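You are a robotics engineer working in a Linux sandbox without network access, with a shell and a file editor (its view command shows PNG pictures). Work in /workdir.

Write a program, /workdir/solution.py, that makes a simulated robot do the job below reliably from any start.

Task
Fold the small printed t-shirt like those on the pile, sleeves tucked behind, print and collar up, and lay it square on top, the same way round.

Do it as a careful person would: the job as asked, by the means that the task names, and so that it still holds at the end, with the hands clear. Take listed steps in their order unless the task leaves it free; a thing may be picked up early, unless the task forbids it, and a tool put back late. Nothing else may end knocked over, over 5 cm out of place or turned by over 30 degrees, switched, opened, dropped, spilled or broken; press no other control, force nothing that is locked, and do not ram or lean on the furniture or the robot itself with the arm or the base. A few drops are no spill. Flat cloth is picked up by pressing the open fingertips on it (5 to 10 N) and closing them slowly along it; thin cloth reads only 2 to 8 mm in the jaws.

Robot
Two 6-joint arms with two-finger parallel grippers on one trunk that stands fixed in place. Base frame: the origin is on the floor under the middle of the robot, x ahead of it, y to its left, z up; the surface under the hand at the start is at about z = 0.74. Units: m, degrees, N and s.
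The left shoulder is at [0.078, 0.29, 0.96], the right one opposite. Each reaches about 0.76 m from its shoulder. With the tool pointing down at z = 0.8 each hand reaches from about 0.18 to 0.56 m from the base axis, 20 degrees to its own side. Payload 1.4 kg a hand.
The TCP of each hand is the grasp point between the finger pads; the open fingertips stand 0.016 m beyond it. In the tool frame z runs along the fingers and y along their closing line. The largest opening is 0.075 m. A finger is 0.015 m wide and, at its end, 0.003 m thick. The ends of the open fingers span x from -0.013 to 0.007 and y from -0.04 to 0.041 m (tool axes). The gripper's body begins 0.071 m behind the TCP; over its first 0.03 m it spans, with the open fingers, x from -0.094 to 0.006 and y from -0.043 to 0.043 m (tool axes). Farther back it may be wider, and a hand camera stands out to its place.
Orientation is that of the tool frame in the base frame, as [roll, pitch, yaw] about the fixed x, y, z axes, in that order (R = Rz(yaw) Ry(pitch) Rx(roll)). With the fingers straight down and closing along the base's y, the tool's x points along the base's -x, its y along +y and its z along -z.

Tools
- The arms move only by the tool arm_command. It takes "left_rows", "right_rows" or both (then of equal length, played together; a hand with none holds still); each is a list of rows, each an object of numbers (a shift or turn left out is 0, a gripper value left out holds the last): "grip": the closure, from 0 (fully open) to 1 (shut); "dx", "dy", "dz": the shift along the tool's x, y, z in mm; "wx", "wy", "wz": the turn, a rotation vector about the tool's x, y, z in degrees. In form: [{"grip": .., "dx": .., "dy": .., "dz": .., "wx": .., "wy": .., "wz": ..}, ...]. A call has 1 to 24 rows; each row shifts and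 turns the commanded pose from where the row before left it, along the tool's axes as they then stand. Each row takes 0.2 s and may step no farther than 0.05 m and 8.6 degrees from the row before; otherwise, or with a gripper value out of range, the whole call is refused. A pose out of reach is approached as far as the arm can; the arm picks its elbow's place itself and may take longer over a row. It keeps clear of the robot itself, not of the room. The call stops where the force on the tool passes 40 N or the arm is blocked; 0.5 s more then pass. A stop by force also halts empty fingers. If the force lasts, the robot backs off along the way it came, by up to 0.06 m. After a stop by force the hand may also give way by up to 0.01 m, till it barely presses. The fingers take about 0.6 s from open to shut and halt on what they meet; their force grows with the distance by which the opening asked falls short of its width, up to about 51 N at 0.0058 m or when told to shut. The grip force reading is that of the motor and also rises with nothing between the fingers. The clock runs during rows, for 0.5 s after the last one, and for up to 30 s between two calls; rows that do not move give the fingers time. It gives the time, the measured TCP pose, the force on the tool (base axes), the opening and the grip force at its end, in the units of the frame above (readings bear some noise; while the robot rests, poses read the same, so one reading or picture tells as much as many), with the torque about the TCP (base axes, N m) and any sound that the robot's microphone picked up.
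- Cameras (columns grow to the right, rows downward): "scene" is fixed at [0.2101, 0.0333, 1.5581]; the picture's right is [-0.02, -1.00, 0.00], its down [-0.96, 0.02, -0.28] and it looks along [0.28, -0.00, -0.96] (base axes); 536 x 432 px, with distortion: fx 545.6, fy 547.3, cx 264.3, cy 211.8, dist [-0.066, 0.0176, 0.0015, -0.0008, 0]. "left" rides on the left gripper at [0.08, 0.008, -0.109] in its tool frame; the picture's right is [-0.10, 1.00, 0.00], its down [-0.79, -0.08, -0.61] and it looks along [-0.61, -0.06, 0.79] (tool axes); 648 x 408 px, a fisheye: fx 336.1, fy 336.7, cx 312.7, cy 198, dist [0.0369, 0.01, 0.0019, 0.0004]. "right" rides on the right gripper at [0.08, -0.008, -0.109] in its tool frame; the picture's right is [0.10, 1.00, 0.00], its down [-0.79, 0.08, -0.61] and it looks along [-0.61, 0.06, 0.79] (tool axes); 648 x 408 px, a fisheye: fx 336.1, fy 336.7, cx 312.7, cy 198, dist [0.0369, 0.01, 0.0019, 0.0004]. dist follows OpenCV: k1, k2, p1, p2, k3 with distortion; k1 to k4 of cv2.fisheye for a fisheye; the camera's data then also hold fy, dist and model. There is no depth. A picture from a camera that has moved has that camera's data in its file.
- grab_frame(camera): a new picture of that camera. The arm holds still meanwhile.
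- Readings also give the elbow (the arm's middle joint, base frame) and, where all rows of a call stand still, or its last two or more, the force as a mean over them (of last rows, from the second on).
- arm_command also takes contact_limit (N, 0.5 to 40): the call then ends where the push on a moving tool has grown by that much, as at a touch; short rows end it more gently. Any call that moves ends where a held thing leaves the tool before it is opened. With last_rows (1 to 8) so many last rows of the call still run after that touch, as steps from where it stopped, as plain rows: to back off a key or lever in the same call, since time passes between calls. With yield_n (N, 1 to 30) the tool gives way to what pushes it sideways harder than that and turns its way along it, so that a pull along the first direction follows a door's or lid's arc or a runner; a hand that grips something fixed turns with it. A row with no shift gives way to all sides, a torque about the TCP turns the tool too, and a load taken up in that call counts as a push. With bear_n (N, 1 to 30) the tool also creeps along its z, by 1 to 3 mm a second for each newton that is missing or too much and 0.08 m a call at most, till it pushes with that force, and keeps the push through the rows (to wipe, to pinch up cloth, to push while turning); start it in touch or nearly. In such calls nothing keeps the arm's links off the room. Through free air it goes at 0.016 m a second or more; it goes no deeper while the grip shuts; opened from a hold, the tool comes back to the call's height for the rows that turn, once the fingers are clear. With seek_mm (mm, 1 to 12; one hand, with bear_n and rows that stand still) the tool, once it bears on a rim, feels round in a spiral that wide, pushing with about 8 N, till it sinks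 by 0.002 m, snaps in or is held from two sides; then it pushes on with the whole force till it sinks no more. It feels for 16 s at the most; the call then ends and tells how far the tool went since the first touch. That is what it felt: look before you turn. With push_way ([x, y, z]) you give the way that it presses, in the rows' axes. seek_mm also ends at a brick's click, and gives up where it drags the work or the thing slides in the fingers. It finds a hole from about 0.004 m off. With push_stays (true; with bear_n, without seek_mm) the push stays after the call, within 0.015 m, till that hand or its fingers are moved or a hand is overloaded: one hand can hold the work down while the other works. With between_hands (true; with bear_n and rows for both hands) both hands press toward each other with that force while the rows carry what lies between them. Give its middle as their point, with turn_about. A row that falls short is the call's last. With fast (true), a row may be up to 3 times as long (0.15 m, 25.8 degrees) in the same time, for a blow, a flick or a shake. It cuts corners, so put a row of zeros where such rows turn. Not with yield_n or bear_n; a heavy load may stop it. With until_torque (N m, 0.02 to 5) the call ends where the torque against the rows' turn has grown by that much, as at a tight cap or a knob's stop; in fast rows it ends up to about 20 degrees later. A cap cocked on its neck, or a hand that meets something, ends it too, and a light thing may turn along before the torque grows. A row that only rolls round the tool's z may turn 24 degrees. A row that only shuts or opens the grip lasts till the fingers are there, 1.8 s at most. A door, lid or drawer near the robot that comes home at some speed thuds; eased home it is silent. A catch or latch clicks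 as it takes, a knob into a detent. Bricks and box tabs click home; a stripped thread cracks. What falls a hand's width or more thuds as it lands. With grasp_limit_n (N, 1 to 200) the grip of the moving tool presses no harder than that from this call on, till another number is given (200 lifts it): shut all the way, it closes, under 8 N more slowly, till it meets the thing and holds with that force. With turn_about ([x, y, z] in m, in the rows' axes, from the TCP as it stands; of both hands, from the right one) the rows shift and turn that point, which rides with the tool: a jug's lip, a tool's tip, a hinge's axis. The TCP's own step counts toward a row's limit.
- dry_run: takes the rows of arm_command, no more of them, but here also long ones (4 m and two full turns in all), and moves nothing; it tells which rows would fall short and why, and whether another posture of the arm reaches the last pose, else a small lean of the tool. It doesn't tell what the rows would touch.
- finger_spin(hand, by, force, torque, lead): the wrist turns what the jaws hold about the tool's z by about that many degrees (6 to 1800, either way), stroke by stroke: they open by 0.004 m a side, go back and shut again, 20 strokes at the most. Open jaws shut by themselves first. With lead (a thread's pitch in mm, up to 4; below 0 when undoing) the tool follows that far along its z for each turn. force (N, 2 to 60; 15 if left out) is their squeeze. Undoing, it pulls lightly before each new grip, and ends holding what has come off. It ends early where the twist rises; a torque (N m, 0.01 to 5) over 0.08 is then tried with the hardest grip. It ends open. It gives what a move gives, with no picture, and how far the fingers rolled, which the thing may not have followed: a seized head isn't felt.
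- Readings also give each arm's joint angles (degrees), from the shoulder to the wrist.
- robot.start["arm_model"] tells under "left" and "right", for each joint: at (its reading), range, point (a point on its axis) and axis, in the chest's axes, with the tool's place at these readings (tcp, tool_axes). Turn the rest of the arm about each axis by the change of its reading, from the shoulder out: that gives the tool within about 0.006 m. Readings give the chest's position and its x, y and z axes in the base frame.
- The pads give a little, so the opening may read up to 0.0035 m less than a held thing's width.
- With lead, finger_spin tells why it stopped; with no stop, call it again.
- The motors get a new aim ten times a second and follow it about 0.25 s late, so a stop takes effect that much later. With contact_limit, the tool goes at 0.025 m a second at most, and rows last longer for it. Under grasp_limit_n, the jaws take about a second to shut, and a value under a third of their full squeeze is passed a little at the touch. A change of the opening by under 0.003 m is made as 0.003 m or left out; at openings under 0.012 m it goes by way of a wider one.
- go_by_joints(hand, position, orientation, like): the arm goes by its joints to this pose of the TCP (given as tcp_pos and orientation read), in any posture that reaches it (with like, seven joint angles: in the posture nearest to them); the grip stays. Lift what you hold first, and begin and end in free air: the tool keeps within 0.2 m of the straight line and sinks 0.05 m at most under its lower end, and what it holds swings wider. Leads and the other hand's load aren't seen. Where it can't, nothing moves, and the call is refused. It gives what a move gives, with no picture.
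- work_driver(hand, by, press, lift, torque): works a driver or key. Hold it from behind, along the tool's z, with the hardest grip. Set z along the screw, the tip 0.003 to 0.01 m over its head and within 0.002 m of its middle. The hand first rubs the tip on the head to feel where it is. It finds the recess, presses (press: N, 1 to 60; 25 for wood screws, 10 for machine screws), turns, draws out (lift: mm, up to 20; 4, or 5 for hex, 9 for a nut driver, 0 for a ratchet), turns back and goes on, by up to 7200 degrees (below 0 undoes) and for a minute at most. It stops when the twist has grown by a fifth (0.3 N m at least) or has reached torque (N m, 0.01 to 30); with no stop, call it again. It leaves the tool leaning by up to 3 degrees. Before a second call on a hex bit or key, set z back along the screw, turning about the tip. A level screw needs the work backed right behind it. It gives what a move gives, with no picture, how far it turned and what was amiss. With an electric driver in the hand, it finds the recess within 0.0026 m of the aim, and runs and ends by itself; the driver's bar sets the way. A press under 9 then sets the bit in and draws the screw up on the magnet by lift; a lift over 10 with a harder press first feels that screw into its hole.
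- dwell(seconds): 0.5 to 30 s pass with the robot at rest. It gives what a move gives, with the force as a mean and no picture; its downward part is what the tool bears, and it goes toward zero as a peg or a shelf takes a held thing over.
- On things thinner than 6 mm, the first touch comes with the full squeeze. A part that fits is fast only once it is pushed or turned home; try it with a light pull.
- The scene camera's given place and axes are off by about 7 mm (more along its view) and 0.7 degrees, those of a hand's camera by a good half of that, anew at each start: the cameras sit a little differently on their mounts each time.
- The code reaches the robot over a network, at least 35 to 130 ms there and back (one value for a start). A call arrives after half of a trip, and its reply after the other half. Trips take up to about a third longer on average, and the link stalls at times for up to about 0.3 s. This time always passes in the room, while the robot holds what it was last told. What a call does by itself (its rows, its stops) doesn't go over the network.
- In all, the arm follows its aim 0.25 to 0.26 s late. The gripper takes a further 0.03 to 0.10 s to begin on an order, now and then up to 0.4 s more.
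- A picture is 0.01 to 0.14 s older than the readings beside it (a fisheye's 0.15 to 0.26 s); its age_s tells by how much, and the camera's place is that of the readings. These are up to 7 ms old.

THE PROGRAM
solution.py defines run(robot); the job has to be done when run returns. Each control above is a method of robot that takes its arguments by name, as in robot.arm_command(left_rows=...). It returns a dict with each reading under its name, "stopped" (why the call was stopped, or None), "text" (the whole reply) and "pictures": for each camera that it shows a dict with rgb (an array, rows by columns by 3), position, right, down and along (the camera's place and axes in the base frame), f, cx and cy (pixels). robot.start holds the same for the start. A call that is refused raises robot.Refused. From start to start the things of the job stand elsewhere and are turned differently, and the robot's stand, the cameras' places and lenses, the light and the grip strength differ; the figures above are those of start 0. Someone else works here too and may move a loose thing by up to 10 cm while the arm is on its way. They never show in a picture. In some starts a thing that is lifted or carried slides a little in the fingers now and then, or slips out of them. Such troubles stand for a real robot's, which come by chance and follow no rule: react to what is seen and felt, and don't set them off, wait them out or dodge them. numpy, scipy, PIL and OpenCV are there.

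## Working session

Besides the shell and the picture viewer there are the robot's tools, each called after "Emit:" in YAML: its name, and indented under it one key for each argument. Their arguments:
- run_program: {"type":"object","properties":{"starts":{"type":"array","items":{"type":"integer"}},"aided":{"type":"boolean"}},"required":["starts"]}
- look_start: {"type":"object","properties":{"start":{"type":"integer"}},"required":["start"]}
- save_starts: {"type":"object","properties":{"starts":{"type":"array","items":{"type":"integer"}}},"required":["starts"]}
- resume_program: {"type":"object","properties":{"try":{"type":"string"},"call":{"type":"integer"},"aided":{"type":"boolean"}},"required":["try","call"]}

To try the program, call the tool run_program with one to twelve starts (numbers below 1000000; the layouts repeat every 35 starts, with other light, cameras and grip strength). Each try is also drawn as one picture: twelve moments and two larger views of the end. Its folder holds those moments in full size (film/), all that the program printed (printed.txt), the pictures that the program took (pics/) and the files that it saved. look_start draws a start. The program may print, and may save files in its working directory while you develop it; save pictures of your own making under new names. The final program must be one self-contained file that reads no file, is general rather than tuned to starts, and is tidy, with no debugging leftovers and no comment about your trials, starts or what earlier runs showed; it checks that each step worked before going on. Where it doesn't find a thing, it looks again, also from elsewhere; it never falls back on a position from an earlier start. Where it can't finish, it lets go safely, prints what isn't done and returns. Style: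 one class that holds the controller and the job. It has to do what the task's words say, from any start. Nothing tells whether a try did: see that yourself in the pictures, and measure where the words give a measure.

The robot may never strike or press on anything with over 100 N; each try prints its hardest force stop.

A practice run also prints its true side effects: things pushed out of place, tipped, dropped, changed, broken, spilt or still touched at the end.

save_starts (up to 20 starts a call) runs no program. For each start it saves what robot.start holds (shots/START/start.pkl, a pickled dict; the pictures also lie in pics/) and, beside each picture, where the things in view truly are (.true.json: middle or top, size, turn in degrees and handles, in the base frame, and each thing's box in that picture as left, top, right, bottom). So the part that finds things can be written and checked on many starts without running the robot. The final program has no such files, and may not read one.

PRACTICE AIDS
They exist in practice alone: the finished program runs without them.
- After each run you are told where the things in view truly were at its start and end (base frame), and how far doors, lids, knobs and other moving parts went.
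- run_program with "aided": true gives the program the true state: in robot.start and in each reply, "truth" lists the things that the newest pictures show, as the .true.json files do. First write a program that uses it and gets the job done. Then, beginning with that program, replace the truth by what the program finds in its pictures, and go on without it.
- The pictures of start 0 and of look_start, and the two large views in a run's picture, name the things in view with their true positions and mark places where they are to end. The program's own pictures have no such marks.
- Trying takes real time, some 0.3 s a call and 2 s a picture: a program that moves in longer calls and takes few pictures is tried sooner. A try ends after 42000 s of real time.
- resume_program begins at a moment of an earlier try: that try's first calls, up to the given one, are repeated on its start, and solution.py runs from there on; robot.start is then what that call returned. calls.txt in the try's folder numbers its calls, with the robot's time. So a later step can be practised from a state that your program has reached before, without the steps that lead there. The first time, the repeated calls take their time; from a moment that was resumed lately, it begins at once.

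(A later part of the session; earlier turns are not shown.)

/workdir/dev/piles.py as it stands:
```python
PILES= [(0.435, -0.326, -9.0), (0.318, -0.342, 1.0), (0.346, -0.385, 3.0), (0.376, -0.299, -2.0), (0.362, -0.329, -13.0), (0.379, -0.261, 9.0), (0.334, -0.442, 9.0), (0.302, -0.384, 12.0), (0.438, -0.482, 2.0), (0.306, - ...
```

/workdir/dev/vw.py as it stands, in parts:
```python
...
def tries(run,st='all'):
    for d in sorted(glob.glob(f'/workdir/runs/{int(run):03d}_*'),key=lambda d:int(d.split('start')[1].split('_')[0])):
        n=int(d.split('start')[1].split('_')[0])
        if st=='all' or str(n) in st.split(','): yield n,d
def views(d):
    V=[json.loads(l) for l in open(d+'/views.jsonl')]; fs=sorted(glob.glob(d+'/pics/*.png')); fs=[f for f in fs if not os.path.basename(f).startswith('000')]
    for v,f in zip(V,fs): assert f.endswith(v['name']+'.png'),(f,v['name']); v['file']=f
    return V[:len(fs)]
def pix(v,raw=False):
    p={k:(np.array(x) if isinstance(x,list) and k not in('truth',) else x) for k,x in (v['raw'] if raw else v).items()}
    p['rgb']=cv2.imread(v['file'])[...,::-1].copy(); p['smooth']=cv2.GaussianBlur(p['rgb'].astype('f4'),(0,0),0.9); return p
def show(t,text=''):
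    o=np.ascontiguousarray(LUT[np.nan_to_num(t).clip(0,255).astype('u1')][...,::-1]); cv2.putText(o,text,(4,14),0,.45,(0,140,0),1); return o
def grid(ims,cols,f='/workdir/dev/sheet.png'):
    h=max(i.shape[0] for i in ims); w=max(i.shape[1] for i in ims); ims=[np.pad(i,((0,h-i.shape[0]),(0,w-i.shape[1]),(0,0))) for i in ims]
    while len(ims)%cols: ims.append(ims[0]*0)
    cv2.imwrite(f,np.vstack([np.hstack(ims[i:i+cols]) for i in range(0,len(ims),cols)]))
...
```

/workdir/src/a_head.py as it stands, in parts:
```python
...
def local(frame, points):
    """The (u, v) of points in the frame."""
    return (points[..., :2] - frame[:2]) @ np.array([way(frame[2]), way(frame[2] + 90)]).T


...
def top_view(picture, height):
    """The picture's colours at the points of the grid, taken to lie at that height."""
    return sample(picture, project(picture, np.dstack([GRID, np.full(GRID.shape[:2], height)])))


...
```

View /workdir/dev/sheet.png

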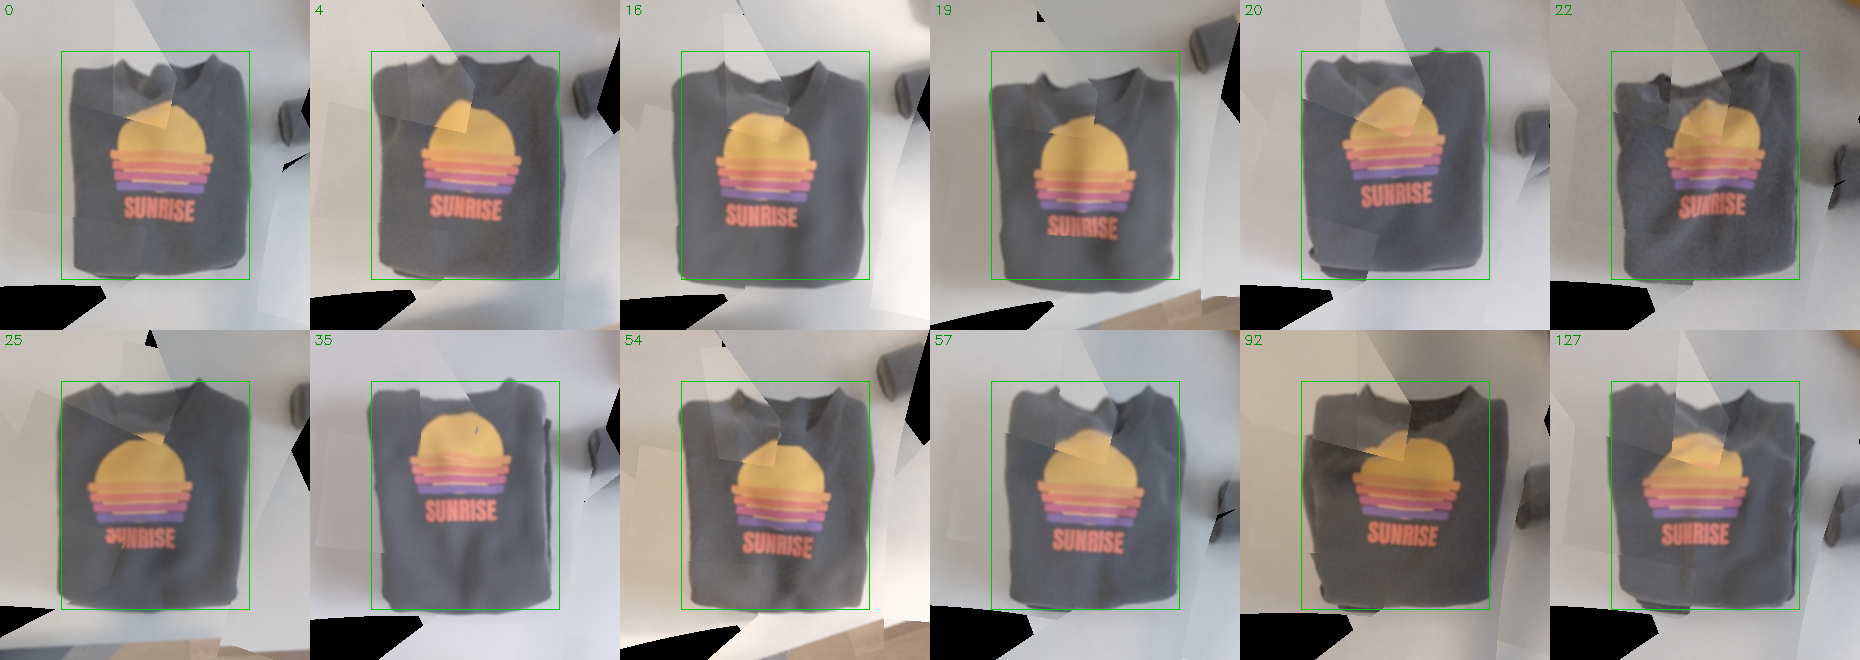

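```bash
cd /workdir && python3 - <<'E'
import glob,re
out=[]
for d in sorted(glob.glob('runs/02[1289]_start*')):
    L=[l for l in open(d+'/log.txt') if l.startswith('slide_pile')]
    for l in L:
        m=re.findall(r'\| ([-\d.]+) ([-\d.]+) ([\d.]+) e\((\S+) (\S+) (\S+)\) Fz(\S+)',l)[1]
        if float(m[2])<0.78: out.append((int(m[5]),d[5:].replace('_start',':'),m[6]))
print(sorted(out)[::-1][:12],[o[0] for o in sorted(out)])
E
grep -E '^>> find_(strip|tucked)|^cloth_near' runs/029_start35/log.txt runs/028_start35/log.txt | cut -c1-110; cat > dev/t25.py <<'E'
exec(open('/workdir/dev/vw.py').read())
E=[]
for run in sys.argv[1:]:
  for n,d in tries(run):
    V=views(d); log=open(d+'/log.txt').read().split('\n'); S=[l for l in log if l.startswith('>> find_strip')]
    if not S: continue
    strip=np.array(eval(S[-1][14:].split(']')[0]+']')); sv=[v for v in V if v['tag']=='cloth_near' and v['name']=='scene'][-1]; st=[t for t in sv['truth'] if t['name'].startswith('small')][0]
    E.append((round(1000*local(strip,np.array(st['neck']))[0]),f'{run}:{n}'))
print(sorted(E)[:4],sorted(E)[-4:],np.median([e[0] for e in E]),np.std([e[0] for e in E]))
E
python3 dev/t25.py 21 22 28 29; python3 - <<'E'
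exec(open('/workdir/dev/vw.py').read())
for n,d in tries(29,'35'):
    V=[v for v in views(d)]; k=[i for i,v in enumerate(V) if v['tag']=='cloth_near']; print([(i,V[i]['name']) for i in k])
    grid([cv2.resize(show(top_view(pix(V[i]),0.748)[::-1,::-1][100:,250:520],str(i)+V[i]['name']),None,fx=1.4,fy=1.4) for i in k[-4:]],4)
E
```

```text
[(28, '021:8', '1'), (19, '022:57', '0'), (15, '022:43', '6'), (14, '021:16', '1'), (13, '021:19', '1'), (11, '028:8', '4'), (11, '022:8', '4'), (10, '022:57', '0'), (9, '029:22', '0'), (9, '028:43', '5'), (9, '028:22', '0'), (9, '021:8', '5')] [-194, -193, -192, -192, -191, -191, -190, -190, -189, -189, -188, -188, -187, -187, -187, -187, -186, -186, -186, -186, -186, -185, -185, -185, -185, -184, -184, -183, -173, -158, -158, -157, -3, -3, -2, -2, -1, -1, 0, 0, 0, 0, 0, 0, 0, 0, 0, 0, 0, 0, 0, 0, 0, 0, 0, 0, 1, 1, 1, 1, 1, 1, 1, 1, 1, 1, 1, 1, 2, 2, 2, 2, 2, 2, 3, 3, 3, 3, 3, 3, 4, 5, 5, 5, 6, 6, 7, 9, 9, 9, 9, 10, 11, 11, 13, 14, 15, 19, 28]
runs/029_start35/log.txt:cloth_near t=97.4 r=997 n12 | 0.293 0.422 0.999 e(-7 2 -1) Fz-2 o74.7 | 0.291 -0.419 
runs/029_start35/log.txt:>> find_tucked [0.2203, 0.009, -18.2389]
runs/029_start35/log.txt:cloth_near t=103.1 r=1013 n9 | 0.293 0.422 1.000 e(-7 2 0) Fz-1 o74.7 | 0.290 -0.419 
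runs/029_start35/log.txt:cloth_near t=109.6 r=1029 n12 | 0.293 0.422 1.000 e(-7 2 0) Fz-1 o74.7 | 0.290 -0.418
runs/029_start35/log.txt:>> find_tucked [0.1935, 0.0323, -21.8073]
runs/029_start35/log.txt:cloth_near t=136.4 r=1445 n12 | 0.292 0.419 1.002 e(-8 -1 2) Fz-1 o75.0 | 0.292 -0.41
runs/029_start35/log.txt:>> find_strip [0.2292, 0.0295, -20.8238] [189.0, 180.0, 172.0, 164.0, 155.0, 149.0]
runs/029_start35/log.txt:cloth_near t=178.0 r=1567 n9 | 0.293 0.421 1.005 e(-7 1 5) Fz-1 o75.0 | 0.289 -0.414 
runs/029_start35/log.txt:>> find_strip [0.2015, 0.0382, -19.9228] [195.0, 191.0, 187.0, 186.0, 166.0, 149.0]
runs/028_start35/log.txt:cloth_near t=95.3 r=1901 n9 | 0.292 0.423 0.999 e(-8 3 -1) Fz-1 o75.0 | 0.290 -0.418 
runs/028_start35/log.txt:cloth_near t=101.7 r=1920 n12 | 0.293 0.423 0.999 e(-7 3 -1) Fz-0 o75.0 | 0.290 -0.41
runs/028_start35/log.txt:>> find_tucked [0.1835, 0.0521, -24.8917]
runs/028_start35/log.txt:cloth_near t=108.3 r=1939 n12 | 0.293 0.423 0.999 e(-7 3 -1) Fz-0 o75.0 | 0.290 -0.41
runs/028_start35/log.txt:>> find_tucked [0.222, 0.0159, -19.2446]
runs/028_start35/log.txt:cloth_near t=135.6 r=2503 n12 | 0.291 0.420 1.001 e(-9 0 1) Fz-0 o74.7 | 0.292 -0.413
runs/028_start35/log.txt:>> find_strip [0.2307, 0.0351, -20.8129] [171.0, 171.0, 171.0, 167.0, 164.0, 161.0]
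runs/028_start35/log.txt:cloth_near t=178.0 r=2637 n12 | 0.292 0.422 1.004 e(-8 2 4) Fz-0 o74.7 | 0.293 -0.413
runs/028_start35/log.txt:>> find_strip [0.2304, 0.0344, -20.9245] [171.0, 171.0, 171.0, 174.0, 170.0, 156.0]
[(416, '21:57'), (416, '22:57'), (416, '28:22'), (417, '22:22')] [(427, '28:43'), (428, '21:16'), (429, '22:61'), (451, '29:35')] 421.0 5.40115508327523
[(21, 'scene'), (22, 'right'), (23, 'scene'), (24, 'right'), (25, 'right'), (26, 'scene'), (27, 'right'), (34, 'scene'), (35, 'right')]
```

View /workdir/dev/sheet.png

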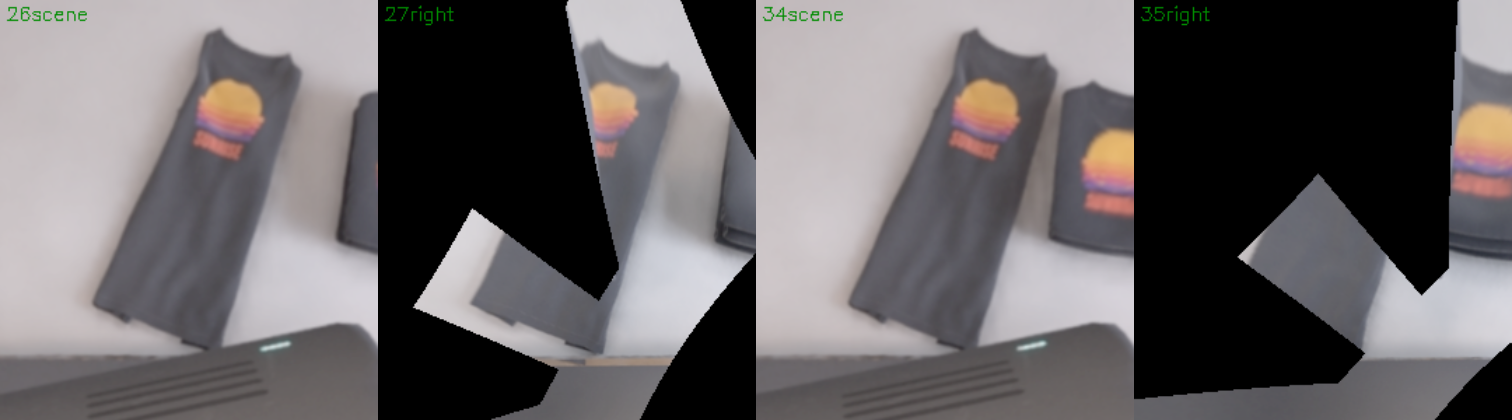

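```bash
cd /workdir; cat src/a_head*; cat src/b_arms*
```

```text
"""Folds the small printed t-shirt and lays it on the pile of folded ones.

The shirt stays print up throughout. Both hands pinch it on a fold line, lift it and lay it down
again so that what hangs on the other side ends underneath: first one side, then the other, and
last the lower half, on the pile.

A frame is (x, y, heading in degrees) on the table. In it, u runs toward the collar and v to the left.
"""
import contextlib
import functools
import itertools
import re

import cv2
import numpy as np
from scipy import ndimage
from scipy.spatial.transform import Rotation

SIDE, OTHER = {'left': 1, 'right': -1}, {'left': 'right', 'right': 'left'}
TABLE, TABLE_EDGE = 0.742, 0.19
UP = np.array([0.0, 0.0, 1.0])

# The arm: joints in use, margins to their ends, friction and play (rad), stiffness (N m / rad).
JOINTS = [0, 1, 3, 4, 5, 6]
MARGIN = np.radians([[5, 5], [8, 8], [21, 6], [9, 9], [6, 6], [6, 6]])
FRICTION = np.radians([0.3, 1.0, 1.0, 1.9, 1.0, 1.3])
PLAY = np.radians([0, 0, 0, 0.35, 0.35, 0.35])
STIFFNESS = np.array([80, 80, 80, 12, 12, 12.0])
EASY_ELBOW = np.radians(38)

# The hand: its largest opening and, in tool axes, its fingertips, camera, line of sight and body's corners.
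OPEN = 0.075
TIP = np.array([-0.003, 0, 0.016])
LENS, SIGHT = np.array([0.08, 0, -0.109]), np.array([-0.47, 0, 0.883])
BODY = np.array([(x, side * y, z) for side in (1, -1) for x, y, z in
                 [(0.1, 0.02, -0.12), (0, 0.06, -0.055), (-0.095, 0.058, -0.06), (0, 0.04, -0.14)]])

# The left half of the flat shirt, from the middle of its hem, and of a folded one, from its centre.
FLAT_HALF = [(0, 0), (0, 0.1665), (0.26, 0.168), (0.249, 0.2045), (0.337, 0.2595), (0.346, 0.2523),
             (0.385, 0.193), (0.406, 0.153), (0.436, 0.0745), (0.441, 0.064), (0.45, 0.054),
             (0.442, 0.041), (0.4345, 0.015), (0.4345, 0)]
FOLDED_HALF = [(-0.113, 0), (-0.11, 0.075), (-0.1, 0.084), (0.08, 0.091), (0.087, 0.087), (0.099, 0.063),
               (0.109, 0.052), (0.1, 0.036), (0.096, 0.012), (0.096, 0)]
HALF_WIDTH, PRINT_U, NECK_U = 0.1665, 0.33, 0.4345
FOLDED_LENGTH, FOLDED_WIDTH, FOLDED_THICKNESS = 0.229, 0.189, 0.021

# How far from the middle the side toward the pile and the other one are folded under at the chest (u),
# how much less for each metre toward the collar, and how high the first and the second side are lifted.
FOLD_LINES, CHEST_U, TAPER, LIFTS = (0.087, 0.075), 0.26, 0.025, (0.19, 0.155)
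# Where on these lines the hem and the shoulder are pinched (u), and where the hem is best worked on (x).
HEM_U, SHOULDER_U, HEM_X = 0.022, 0.4, 0.235
# The length from the last fold to the neck, how far from the middle that fold is pinched,
# and the least opening of jaws that hold the tucked side as well.
UPPER_LENGTH, FOLD_PINCH, ALL_LAYERS = 0.228, 0.049, 0.004
FOLD_U = NECK_U - UPPER_LENGTH
# The tilts of the hand next to the pile and of the other one at that pinch, and their roll inward after it.
FOLD_TILTS, FOLD_ROLLS = (22, 40), (23, 30)
EASE = 1.3
# How far above the pile's top the folded shirt is pressed, and how hard to stroke it and to pat it down.
TOP_LEVEL, STROKE_FORCE, PAT_FORCE = 0.014, 2.5, 4
# Where the collar's middle lies in the frame of the print on a folded shirt, and how far off centre it may be left.
COLLAR, COLLAR_LEEWAY = (0.06, 0.007), 0.012
# How far from its base an arm can press on the table, and how far it can carry.
PINCH_REACH, CARRY_REACH = 0.645, 0.745

# The points (x, y) of a view from above, and the brightness that the table is given in it.
CELL = 0.002
GRID = np.dstack(np.meshgrid(np.arange(0.1, 0.9, CELL), np.arange(-0.75, 0.75, CELL), indexing='ij'))
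GREY = 150

# The estimated errors, as parts of one vector. A hand's are those of its joints (6), of the arm's
# place (3) and of its camera's mount (6). THING is the frame and height of what is looked at.
SCENE, THING, JITTER = slice(0, 6), slice(6, 10), slice(10, 16)
ERRORS = {'left': slice(16, 31), 'right': slice(31, 46)}


class Trouble(Exception):
    """A step didn't work."""


class Blocked(Trouble):
    """An arm couldn't follow its rows."""


def title(step):
    return step.__name__.replace('_', ' ')


def spin(vector):
    return cv2.Rodrigues(np.asarray(vector, float))[0]


def unspin(matrix):
    return cv2.Rodrigues(matrix)[0].ravel()


def way(heading):
    return np.array([np.cos(np.radians(heading)), np.sin(np.radians(heading))])


def heading_of(vector):
    return np.degrees(np.arctan2(vector[1], vector[0]))


def place(frame, u, v=0.0):
    """Base x and y of the frame's points (u, v)."""
    return frame[:2] + np.multiply.outer(u, way(frame[2])) + np.multiply.outer(v, way(frame[2] + 90))


def local(frame, points):
    """The (u, v) of points in the frame."""
    return (points[..., :2] - frame[:2]) @ np.array([way(frame[2]), way(frame[2] + 90)]).T


def shifted(frame, u, v=0.0, turn=0.0):
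    return np.r_[place(frame, u, v), frame[2] + turn]


def hand_for(point):
    """The hand on that point's side."""
    return 'left' if point[1] > 0 else 'right'


def leaned(axes, heading, degrees):
    """Tool axes with the fingertips swung from straight down toward that heading."""
    return spin(np.r_[way(heading - 90), 0] * np.radians(degrees)) @ axes


def tool(yaw, tilt=0.0):
    """Tool axes for jaws that close across the heading yaw, with the fingers tilted along it."""
    return leaned(spin(UP * np.radians(yaw)) @ np.diag([-1.0, 1, -1]), yaw, tilt)


def whole(half):
    """The closed outline of which the left half is given."""
    return np.vstack([half, np.multiply(half[-2::-1], [1, -1])])


def edge_points(half, spacing=0.006):
    """Points along an outline and their outward normals."""
    corners, points, normals = whole(half), [], []
    for start, end in zip(corners[:-1], corners[1:]):
        along = end - start
        count = int(np.linalg.norm(along) / spacing)
        points += [start + (k + 0.5) / count * along for k in range(count)]
        normals += [np.array([-along[1], along[0]]) / np.linalg.norm(along)] * count
    return np.array(points), np.array(normals)


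def project(picture, points):
    """Pixels of points in the base frame; far outside the picture where the lens doesn't see them."""
    x, y, z = ((points - picture['position']) @ picture[axis] for axis in ('right', 'down', 'along'))
    k = picture['dist']
    if picture['model'] == 'fisheye':
        radius = np.maximum(np.hypot(x, y), 1e-9)
        angle = np.arctan2(radius, z)
        gain = angle * np.polyval([k[3], k[2], k[1], k[0], 1], angle ** 2) / radius
        column, row, seen = x * gain, y * gain, angle < 1.35
    else:
        a, b = x / np.maximum(z, 1e-3), y / np.maximum(z, 1e-3)
        square = a * a + b * b
        gain = np.polyval([k[4], k[1], k[0], 1], square)
        column = a * gain + 2 * k[2] * a * b + k[3] * (square + 2 * a * a)
        row = b * gain + k[2] * (square + 2 * b * b) + 2 * k[3] * a * b
        seen = square < 1
    pixels = np.stack([picture['f'] * column + picture['cx'], picture['fy'] * row + picture['cy']], -1)
    return np.where(seen[..., None], pixels, -1000.0)


def sample(picture, pixels):
    """The picture's colours at these pixels; NaN outside it and on a hand camera's own open fingers."""
    columns, rows = pixels[..., 0].astype('f4'), pixels[..., 1].astype('f4')
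    colours = cv2.remap(picture['smooth'], columns, rows, cv2.INTER_LINEAR, borderValue=[np.nan] * 3)
    if picture['model'] == 'fisheye':
        aside, below = np.abs(columns - picture['cx']), rows - picture['cy']
        colours[(below > 85) | (aside > 58) & (below > np.maximum(1.15 * aside - 185, -55))] = np.nan
    return colours


def top_view(picture, height):
    """The picture's colours at the points of the grid, taken to lie at that height."""
    return sample(picture, project(picture, np.dstack([GRID, np.full(GRID.shape[:2], height)])))


def find_edges(picture, points, normals, reach):
    """Looks across each point's edge, within reach pixels, for a step from dark to light.

    Gives which were found, the direction looked in, and the edge's place along that direction.
    """
    pixels = project(picture, points)
    along = project(picture, points + 0.002 * np.cross(UP, normals)) - pixels
    across = along[:, ::-1] * [-1, 1] / np.maximum(np.linalg.norm(along, axis=1, keepdims=True), 1e-9)
    offsets = np.arange(-reach - 3, reach + 4.0)
    light = sample(picture, pixels[:, None] + offsets[:, None] * across[:, None]).max(-1)
    steps = np.nan_to_num((light[:, 4:-2] - light[:, 2:-4]) * (light[:, 6:] + 8 > 1.45 * (light[:, :-6] + 8)))
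    steps *= 1 - 0.5 * (offsets[3:-3] / reach) ** 2
    best = np.clip(steps.argmax(1), 1, 2 * reach - 1)
    before, peak, after = (steps[np.arange(len(best)), best + k] for k in (-1, 0, 1))
    found = (np.minimum(before, after) > 0) & (peak >= np.maximum(before, after))
    offset = best - reach + 0.5 * (before - after) / np.minimum(before - 2 * peak + after, -1e-6)
    return found & np.isfinite(light[:, reach + 3]), across, (pixels * across).sum(1) + offset


def find_prints(view):
    """The coloured prints on dark cloth that a view from above shows.

    Gives for each its frame (the yellow end is the collar's) and the cloth's brightness.
    """
    def square(side):
        return np.ones((2 * int(side / CELL / 2) + 1,) * 2, 'u1')

    view = np.nan_to_num(view)
    light = view.max(-1)
    colour = light - view.min(-1)
    vivid = (colour > 0.5 * light) & (colour > 45)
    labels, _ = ndimage.label(cv2.morphologyEx(vivid.astype('u1'), cv2.MORPH_CLOSE, square(0.02)))
    areas, prints = np.bincount(labels.ravel()) * CELL ** 2, []
    for label in np.flatnonzero((areas > 0.002) & (areas < 0.016)):
        blob = labels == label
        inner, outer = (cv2.dilate(blob.astype('u1'), square(side)) for side in (0.02, 0.045))
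        rim = (outer > inner) & (light > 0)
        if rim.any() and np.percentile(light[rim], 75) < 0.5 * np.percentile(light[blob], 75):
            warm, yellow = (np.average(GRID[blob], 0, np.maximum(view[blob, k] - view[blob, 2], 1e-3)) for k in (0, 1))
            prints.append((np.r_[warm, heading_of(yellow - warm)], np.median(light[rim])))
    return prints


def nearest_print(view, point):
    """The one of these prints that is nearest to the point, or None if none is near it."""
    prints = [(np.linalg.norm(mark[:2] - point[:2]), mark, level) for mark, level in find_prints(view)]
    distance, mark, level = min(prints, key=lambda found: found[0], default=(np.inf, None, None))
    return (mark, level) if distance < 0.14 else None


def dark_cloth(view, core, allowed):
    """The allowed cells of an evened view that the dark cloth covers which lies in the core cells."""
    light = view.max(-1)
    seen = light[core & np.isfinite(light)]
    level = np.percentile(seen, 15) if len(seen) else GREY
    labels, _ = ndimage.label(ndimage.binary_opening((light < 0.65 * level + 0.3 * GREY) & allowed, iterations=2))
    if level > GREY / 2 or not labels[core].any():
        return np.zeros_like(core)
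    return labels == np.bincount(labels[core & (labels > 0)]).argmax()


def beyond_edges(frame, points):
    """How far points lie outside a folded shirt with this frame."""
    return (np.abs(local(frame, points)) - [FOLDED_LENGTH / 2, FOLDED_WIDTH / 2]).max(-1)


class ShirtFolder:
    """The controller of the two arms, what their cameras measure, and the job."""

    def __init__(self, robot):
        self.robot, self.reading = robot, robot.start
        self.arms = {hand: self.arm_from(robot.start['arm_model'][hand]) for hand in SIDE}
        self.errors, self.doubt = np.zeros(46), np.zeros((46, 46))
        self.doubt[SCENE, SCENE] = np.diag([0.007, 0.007, 0.012, 0.012, 0.012, 0.012]) ** 2
        for hand in SIDE:
            spread = np.diag(np.r_[np.radians([0.3, 0.2, 0.25, 2.8, 1.6, 2.2]), [0.004] * 3, [0.003] * 3, [0.005] * 3])
            # The fingertips are nearly where they read in the posture of the start.
            spread[6:9, 3:6] = -self.chain(hand, self.joints(hand))[2][:3, 3:] @ spread[3:6, 3:6]
            self.doubt[ERRORS[hand], ERRORS[hand]] = spread @ spread.T
        # The shirt's frame and the hand that takes its shoulders; the pile's frame, its top and where it belongs.
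        self.shirt, self.far, self.pile, self.top, self.home = None, None, None, None, None
        # Where the hands have pinched the cloth, and the cells of the grid that the scene camera isn't trusted for.
        self.spots, self.blind = {}, np.zeros(GRID.shape[:2], bool)
        self.commanded, self.goal, self.posture, self.pressing = {}, {}, {}, {}
        self.slack = {hand: np.zeros(6) for hand in SIDE}
        self.start_from_reading(SIDE)

    # ---- The arms ----

    def arm_from(self, model):
        chest = np.array(self.reading['chest position'])
        limits = np.radians(np.array(model['range'])[JOINTS])
        axes = np.array(model['axis'])[JOINTS]
        tool_axes = spin(unspin(np.array(model['tool_axes']).T))
        return {'at': np.radians(np.array(model['at'])[JOINTS]), 'points': np.array(model['point'])[JOINTS] + chest,
                'axes': axes / np.linalg.norm(axes, axis=1, keepdims=True), 'tool': tool_axes,
                'tip': model['tcp'] + chest + tool_axes @ TIP,
                'low': limits[:, 0] + MARGIN[:, 0], 'high': limits[:, 1] - MARGIN[:, 1]}

    def joints(self, hand):
        return np.radians(np.array(self.reading[hand + '_joint angles'])[JOINTS])

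    def chain(self, hand, joints):
        """The fingertips' place, the tool's axes and their Jacobian, as the motors would read them."""
        arm = self.arms[hand]
        turn, shift, points, axes = np.eye(3), np.zeros(3), [], []
        for axis, point, angle in zip(arm['axes'], arm['points'], joints - arm['at']):
            points.append(turn @ point + shift)
            axes.append(turn @ axis)
            step = spin(axis * angle)
            turn, shift = turn @ step, shift + turn @ (point - step @ point)
        tip = turn @ arm['tip'] + shift
        return tip, turn @ arm['tool'], np.hstack([np.cross(axes, tip - points), axes]).T

    def true_chain(self, hand, joints, errors=None):
        """The same as they truly are, by the estimated errors."""
        errors = (self.errors if errors is None else errors)[ERRORS[hand]]
        tip, axes, jacobian = self.chain(hand, joints + errors[:6])
        return tip + errors[6:9], axes, jacobian

    def distance(self, hand, point):
        """How far a point lies from the axis of that arm's base."""
        return np.linalg.norm(point[:2] - self.arms[hand]['points'][0, :2])

    def obstacles(self, point):
        """How deep a point lies in the table, the pile, the robot's stand and an arm's base, and the ways out."""
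        yield TABLE + 0.026 - point[2], UP
        if self.pile is not None:
            yield min(self.top + 0.026 - point[2], 0.02 - beyond_edges(self.pile, point)), UP
        depths = np.array([0.185 - point[0], 0.46 - abs(point[1]), 0.882 - point[2]])
        face = depths.argmin()
        yield depths[face], np.eye(3)[face] * (np.sign(point[1]) if face == 1 else 1)
        out = np.array([point[0] - 0.055, point[1] - 0.3 * np.sign(point[1]), 0])
        if point[2] < 1.05:
            yield 0.085 - np.linalg.norm(out), out / np.linalg.norm(out)

    def solve(self, hand, tip, axes, joints):
        """Joint angles that put the fingertips there. The tool's axes give way to reach and obstacles."""
        low, high = self.arms[hand]['low'], self.arms[hand]['high']
        weights = np.array([1, 1, 1, 0.02, 0.02, 0.02])
        joints = np.clip(joints, low, high)
        for _ in range(60):
            now, now_axes, jacobian = self.true_chain(hand, joints)
            misses = list(weights * np.r_[tip - now, unspin(axes @ now_axes.T)])
            slopes = list(jacobian * weights[:, None])
            if joints[2] < EASY_ELBOW:
                misses.append(0.02 * (EASY_ELBOW - joints[2]))
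                slopes.append(0.02 * np.eye(6)[2])
            for lever in (BODY - TIP) @ now_axes.T:
                for depth, out in self.obstacles(now + lever):
                    if depth > 0:
                        misses.append(0.3 * depth)
                        slopes.append(0.3 * np.r_[out, np.cross(lever, out)] @ jacobian)
            misses, slopes = np.array(misses), np.array(slopes)
            free, step = np.ones(6, bool), np.zeros(6)
            while free.any():
                part = slopes[:, free]
                step[free] = np.linalg.solve(part.T @ part + 1e-4 * np.eye(free.sum()),
                                             part.T @ (misses - slopes[:, ~free] @ step[~free]))
                beyond = free & ((joints + step < low) | (joints + step > high))
                if not beyond.any():
                    break
                step[beyond] = (np.clip(joints + step, low, high) - joints)[beyond]
                free &= ~beyond
            size = np.abs(step).max()
            joints = np.clip(joints + step * min(1, 0.25 / max(size, 1e-9)), low, high)
            if size < 4e-4:
                break
        return joints

    def forced_turn(self, hand, tip, axes):
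        """The turn from these tool axes to the nearest that the hand can have with its fingertips there."""
        return unspin(self.true_chain(hand, self.solve(hand, tip, axes, self.posture[hand]))[1] @ axes.T)

    def start_from_reading(self, hands):
        """Takes the measured poses as the commanded ones, as the robot does after a stop."""
        for hand in hands:
            axes = Rotation.from_euler('xyz', self.reading[hand + '_orientation'], degrees=True).as_matrix()
            self.commanded[hand] = (np.array(self.reading[hand + '_tcp_pos']), axes)
            self.posture[hand], self.pressing[hand] = self.joints(hand), 0.0
            self.goal[hand] = self.true_chain(hand, self.posture[hand])[:2]

    def aim(self, hand, tip, axes, press):
        """The TCP pose to command so that the soft joints come to rest there, pressing down so hard."""
        joints = self.solve(hand, tip, axes, self.posture[hand])
        lever = self.true_chain(hand, joints)[2][2]
        give = -lever / STIFFNESS * min(press, 0.042 / (lever ** 2 / STIFFNESS).sum())
        moved = joints - self.posture[hand] + (give if press > self.pressing[hand] else 0)
        self.slack[hand] = np.clip(self.slack[hand] + moved / np.radians(0.8), -1, 1)
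        self.posture[hand], self.pressing[hand] = joints, press
        tip, axes, _ = self.chain(hand, joints + (FRICTION + PLAY) * self.slack[hand] + give)
        return tip - axes @ TIP, axes

    def rows_to(self, hands, point):
        """The rows that take these hands from their goals to a point of a path, each with the poses it leads to."""
        start = {hand: self.goal[hand] + (self.pressing[hand],) for hand in hands}
        self.goal.update({hand: (np.array(point[hand][0], float), point[hand][1]) for hand in hands if hand in point})
        shift = {hand: self.goal[hand][0] - start[hand][0] for hand in hands}
        turn = {hand: unspin(start[hand][1].T @ self.goal[hand][1]) for hand in hands}
        count = int(np.ceil(max([point.get('rows', 1)]
                                + [np.linalg.norm(shift[hand]) / point.get('step', 0.045) for hand in hands]
                                + [np.linalg.norm(turn[hand]) / np.radians(7) for hand in hands]) - 1e-6))
        grip = {'grip': 1 - point['opening'] / OPEN} if 'opening' in point else {}
        for share in np.arange(1, count + 1) / count:
            steps = {}
            for hand, (tip, axes, press) in start.items():
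                tcp, tcp_axes = self.aim(hand, tip + share * shift[hand], axes @ spin(share * turn[hand]),
                                         press + share * (point.get('press', 0) - press))
                steps[hand] = (tcp - self.commanded[hand][0], unspin(self.commanded[hand][1].T @ tcp_axes))
            parts = 1 + int(max(max(np.linalg.norm(move) / 0.0495, np.linalg.norm(twist) / np.radians(8.5))
                                for move, twist in steps.values()))
            for _ in range(parts):
                row = {}
                for hand, (move, twist) in steps.items():
                    tcp, axes = self.commanded[hand]
                    self.commanded[hand] = (tcp + move / parts, axes @ spin(twist / parts))
                    values = np.r_[1000 * move @ axes, np.degrees(twist)] / parts
                    row[hand] = dict(zip(('dx', 'dy', 'dz', 'wx', 'wy', 'wz'), values.tolist()), **grip)
                yield row, dict(self.commanded)

    def send(self, rows, **options):
        """Plays rows of one or both hands."""
        try:
            self.reading = self.robot.arm_command(**{hand + '_rows': [row[hand] for row in rows] for hand in rows[0]},
                                                  **options)
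            stopped = self.reading['stopped']
        except self.robot.Refused as refusal:
            stopped = str(refusal)
        if stopped:
            self.start_from_reading(SIDE)
            raise (Blocked if 'blocked' in stopped else Trouble)(stopped)

    def move(self, *path):
        """Follows a path of points {hand: (fingertips' place, tool axes)}.

        A point may also give the step (m) or least number of rows to it, the jaws' opening and a press (N).
        Where a row falls short, the path goes on to its next point if the hands have come near this one.
        """
        hands = [hand for hand in SIDE if any(hand in point for point in path)]
        before = dict(self.commanded)
        rows = [(index, *entry) for index, point in enumerate(path) for entry in self.rows_to(hands, point)]
        for call in np.array_split(range(len(rows)), -(-len(rows) // (14 if self.spots else 24))) if rows else ():
            self.send([rows[k][1] for k in call])
            short = re.findall(r'(left|right) hand out of reach.*?row (\d+).*?short by ([\d.]+) m', self.reading['text'])
            if short:
                last = call[0] + int(short[0][1]) - 1
                index, _, poses = rows[last]
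                self.start_from_reading(hands)
                self.commanded = poses
                for hand, _, shortfall in short:
                    back = (rows[last - 1][2] if last else before)[hand][0] - poses[hand][0]
                    poses[hand] = (poses[hand][0] + back * float(shortfall) / max(np.linalg.norm(back), 1e-3), poses[hand][1])
                    if hand in path[index] and np.linalg.norm(self.goal[hand][0] - path[index][hand][0]) > 0.06:
                        raise Trouble(f'the {hand} hand fell short')
                return self.move(*path[index + 1:])

    def set_jaws(self, hands, opening, **options):
        self.send([{hand: {'grip': 1 - opening / OPEN} for hand in hands}], **options)
```

```bash
cd /workdir; cat src/c_eyes*
```

```text
    # ---- The cameras ----

    def look(self, camera):
        picture = dict(self.robot.grab_frame(camera=camera)['pictures'][camera], name=camera)
        picture.update({key: np.array(picture[key], float) for key in ('position', 'right', 'down', 'along')})
        picture['smooth'] = cv2.GaussianBlur(picture['rgb'].astype('f4'), (0, 0), 0.9)
        if camera in SIDE:
            picture.update(joints=self.joints(camera), play=PLAY * self.slack[camera])
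        return picture

    def look_at(self, hand, target, yaw, tilt, distance):
        """A picture of the target from that hand, as near this yaw and tilt as it gets, with its camera so far off."""
        axes, back = tool(yaw, tilt), distance * SIGHT + LENS - TIP
        for _ in range(4):
            axes = spin(0.5 * self.forced_turn(hand, target - axes @ back, axes)) @ axes
        pose = {hand: (target - axes @ back, axes), 'opening': OPEN}
        self.move(pose, dict(pose, rows=2))
        return self.look(hand)

    def corrected(self, picture, errors=None):
        """The picture with its camera's place and axes put right by the estimated errors."""
        errors = self.errors if errors is None else errors
        if picture['name'] in SIDE:
            hand, mount = picture['name'], errors[ERRORS[picture['name']]][9:]
            read_tip, read_axes, _ = self.chain(hand, picture['joints'])
            tip, axes, _ = self.true_chain(hand, picture['joints'] - picture['play'] + errors[JITTER], errors)
            position = tip + axes @ (read_axes.T @ (picture['position'] - read_tip) + mount[:3])
            turn = axes @ spin(mount[3:]) @ read_axes.T
        else:
            position, turn = picture['position'] + errors[SCENE][:3], spin(errors[SCENE][3:])
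        return dict(picture, position=position, **{axis: turn @ picture[axis] for axis in ('right', 'down', 'along')})

    def expect(self, frame, height, spread):
        """Makes a new thing the one that is looked at, with the spread of its x, y, heading and height."""
        self.errors[THING] = np.r_[frame, height]
        self.doubt[THING], self.doubt[:, THING] = 0, 0
        self.doubt[THING, THING] = np.diag(spread) ** 2

    def align(self, picture, half, thick=False):
        """Refines the thing's frame and the errors by its outline in the picture; tells whether that fitted.

        Of a thick thing only the edges count whose sides face away from the camera.
        """
        def laid(errors):
            frame, height = errors[THING][:3], errors[THING][3]
            return np.c_[place(frame, *outline.T), np.full(len(outline), height)]

        def offsets(errors):
            return ((project(self.corrected(picture, errors), laid(errors)) * across).sum(1) - edges)[found]

        outline, normals = edge_points(half)
        doubt = self.doubt.copy()
        doubt[JITTER], doubt[:, JITTER] = 0, 0
        doubt[JITTER, JITTER] = np.eye(6) * np.radians(0.25) ** 2
        prior, before = np.linalg.inv(doubt), self.errors.copy()
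        before[JITTER] = 0
        errors = before.copy()
        own = np.r_[THING, JITTER, ERRORS[picture['name']]] if picture['name'] in SIDE else np.r_[THING, SCENE]
        for reach in (45, 35, 25, 15, 8, 5, 4):
            view, points = self.corrected(picture, errors), laid(errors)
            outward = np.c_[place(np.r_[0, 0, errors[THING][2]], *normals.T), np.zeros(len(points))]
            found, across, edges = find_edges(view, points, outward, reach)
            shown = np.isfinite(sample(view, project(view, points)[None])[0, :, 0])
            if thick:
                shown &= ((points - view['position']) * outward).sum(1) > 0.05
            found &= shown
            if found.sum() < 20:
                return False
            scale, slopes = max(0.8, reach / 6), np.zeros((found.sum(), len(errors)))
            misses = offsets(errors)
            for k in own:
                slopes[:, k] = (offsets(errors + 1e-5 * np.eye(len(errors))[k]) - misses) / 1e-5
            for _ in range(3):
                weights = 1 / (1 + (misses / scale) ** 2) / (3 * scale) ** 2
                information = prior + slopes.T @ (slopes * weights[:, None])
                errors -= np.linalg.solve(information, slopes.T @ (weights * misses) + prior @ (errors - before))
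                misses = offsets(errors)
        if (np.abs(misses) < 2).sum() < 0.6 * shown.sum():
            return False
        errors[JITTER] = 0
        self.errors, self.doubt = errors, np.linalg.inv(information)
        return True

    def flat_fit(self, picture):
        """How well the flat shirt's outline fits round one of the picture's prints, and in which frame."""
        outline, normals = edge_points(FLAT_HALF)
        view, best = self.corrected(picture), (0.0, None)
        for mark, level in find_prints(top_view(view, TABLE)):
            for turn in range(-30, 31, 2):
                frame = shifted(mark + [0, 0, turn], -PRINT_U)
                rims = np.array([place(frame, *(outline + out * normals).T) for out in (-0.018, 0.018)])
                light = sample(view, project(view, np.dstack([rims, np.full(rims.shape[:2], TABLE)]))).max(-1)
                score = np.mean((light[0] < 1.5 * level) & (light[1] > 1.5 * level))
                best = max(best, (score, frame), key=lambda pair: pair[0])
        return best

    def even_view(self, picture, height, point):
        """The picture as seen from above, with the table round that point brought to an even grey."""
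        view = top_view(self.corrected(picture), height)
        around = view[(np.linalg.norm(GRID - point, axis=-1) < 0.3) & np.isfinite(view[..., 0])]
        return view * GREY / np.percentile(around, 85, axis=0) if len(around) else view

    def cloth_near(self, frame):
        """The points (x, y) that the shirt covers which lies about in this frame, and how far up (u) it shows.

        What the scene camera doesn't show of its lower half, a hand looks at.
        """
        u, v = np.moveaxis(local(frame, GRID), -1, 0)
        core = (np.abs(u - 0.2) < 0.2) & (np.abs(v) < 0.1)
        allowed = (GRID[..., 0] > TABLE_EDGE) & (beyond_edges(self.pile, GRID) > 0.015)
        view = self.even_view(self.look('scene'), TABLE + 0.006, place(frame, 0.22))
        view[self.blind] = np.nan
        for _ in range(5):
            cloth = dark_cloth(view, core, allowed)
            hidden = ndimage.binary_dilation(cloth, iterations=2) & np.isnan(view[..., 0]) & allowed
            missing = GRID[hidden & (u < 0.23) if cloth.any() else core]
            if len(missing) < 20:
                return GRID[cloth], u[hidden & (u > 0.23) & (np.abs(v) < 0.11)].min(initial=NECK_U)
            target = missing[np.linalg.norm(missing - missing[-1], axis=1) < 0.2].mean(0)
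            hand = hand_for(target)
            bearing = heading_of(target - self.arms[hand]['points'][0, :2])
            picture = self.look_at(hand, np.r_[target + 0.05 * way(bearing), TABLE], bearing, 0, 0.34)
            view = np.where(np.isnan(view), self.even_view(picture, TABLE + 0.006, place(frame, 0.22)), view)
            self.move(self.aside(hand))
        raise Trouble("the shirt doesn't show where it was laid")

    def along_edges(self, frame, middle):
        """The shirt's frame by its hem and the line that `middle` makes of its right and left edges (v).

        Also gives its points (x, y) and its widths.
        """
        points, length = self.cloth_near(frame)
        for _ in range(2):
            u, v = local(frame, points).T
            columns = [u[np.abs(v - across) < 0.005] for across in np.arange(-0.05, 0.051, 0.01)]
            hem = np.median([column.min() for column in columns if len(column)] or [u.min()])
            stations = np.arange(hem + 0.05, min(length - 0.01, hem + 0.39), 0.02)
            rows = [v[np.abs(u - station) < 0.01] for station in stations]
            if len(rows) < 4 or not all(map(len, rows)):
                raise Trouble('the shirt is bunched up')
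            slope, offset = np.polyfit(stations - hem, [middle(row.min(), row.max()) for row in rows], 1)
            frame, length = shifted(frame, hem, offset, heading_of([1, slope])), length - hem
        return frame, points, np.array([np.ptp(row) for row in rows])
```

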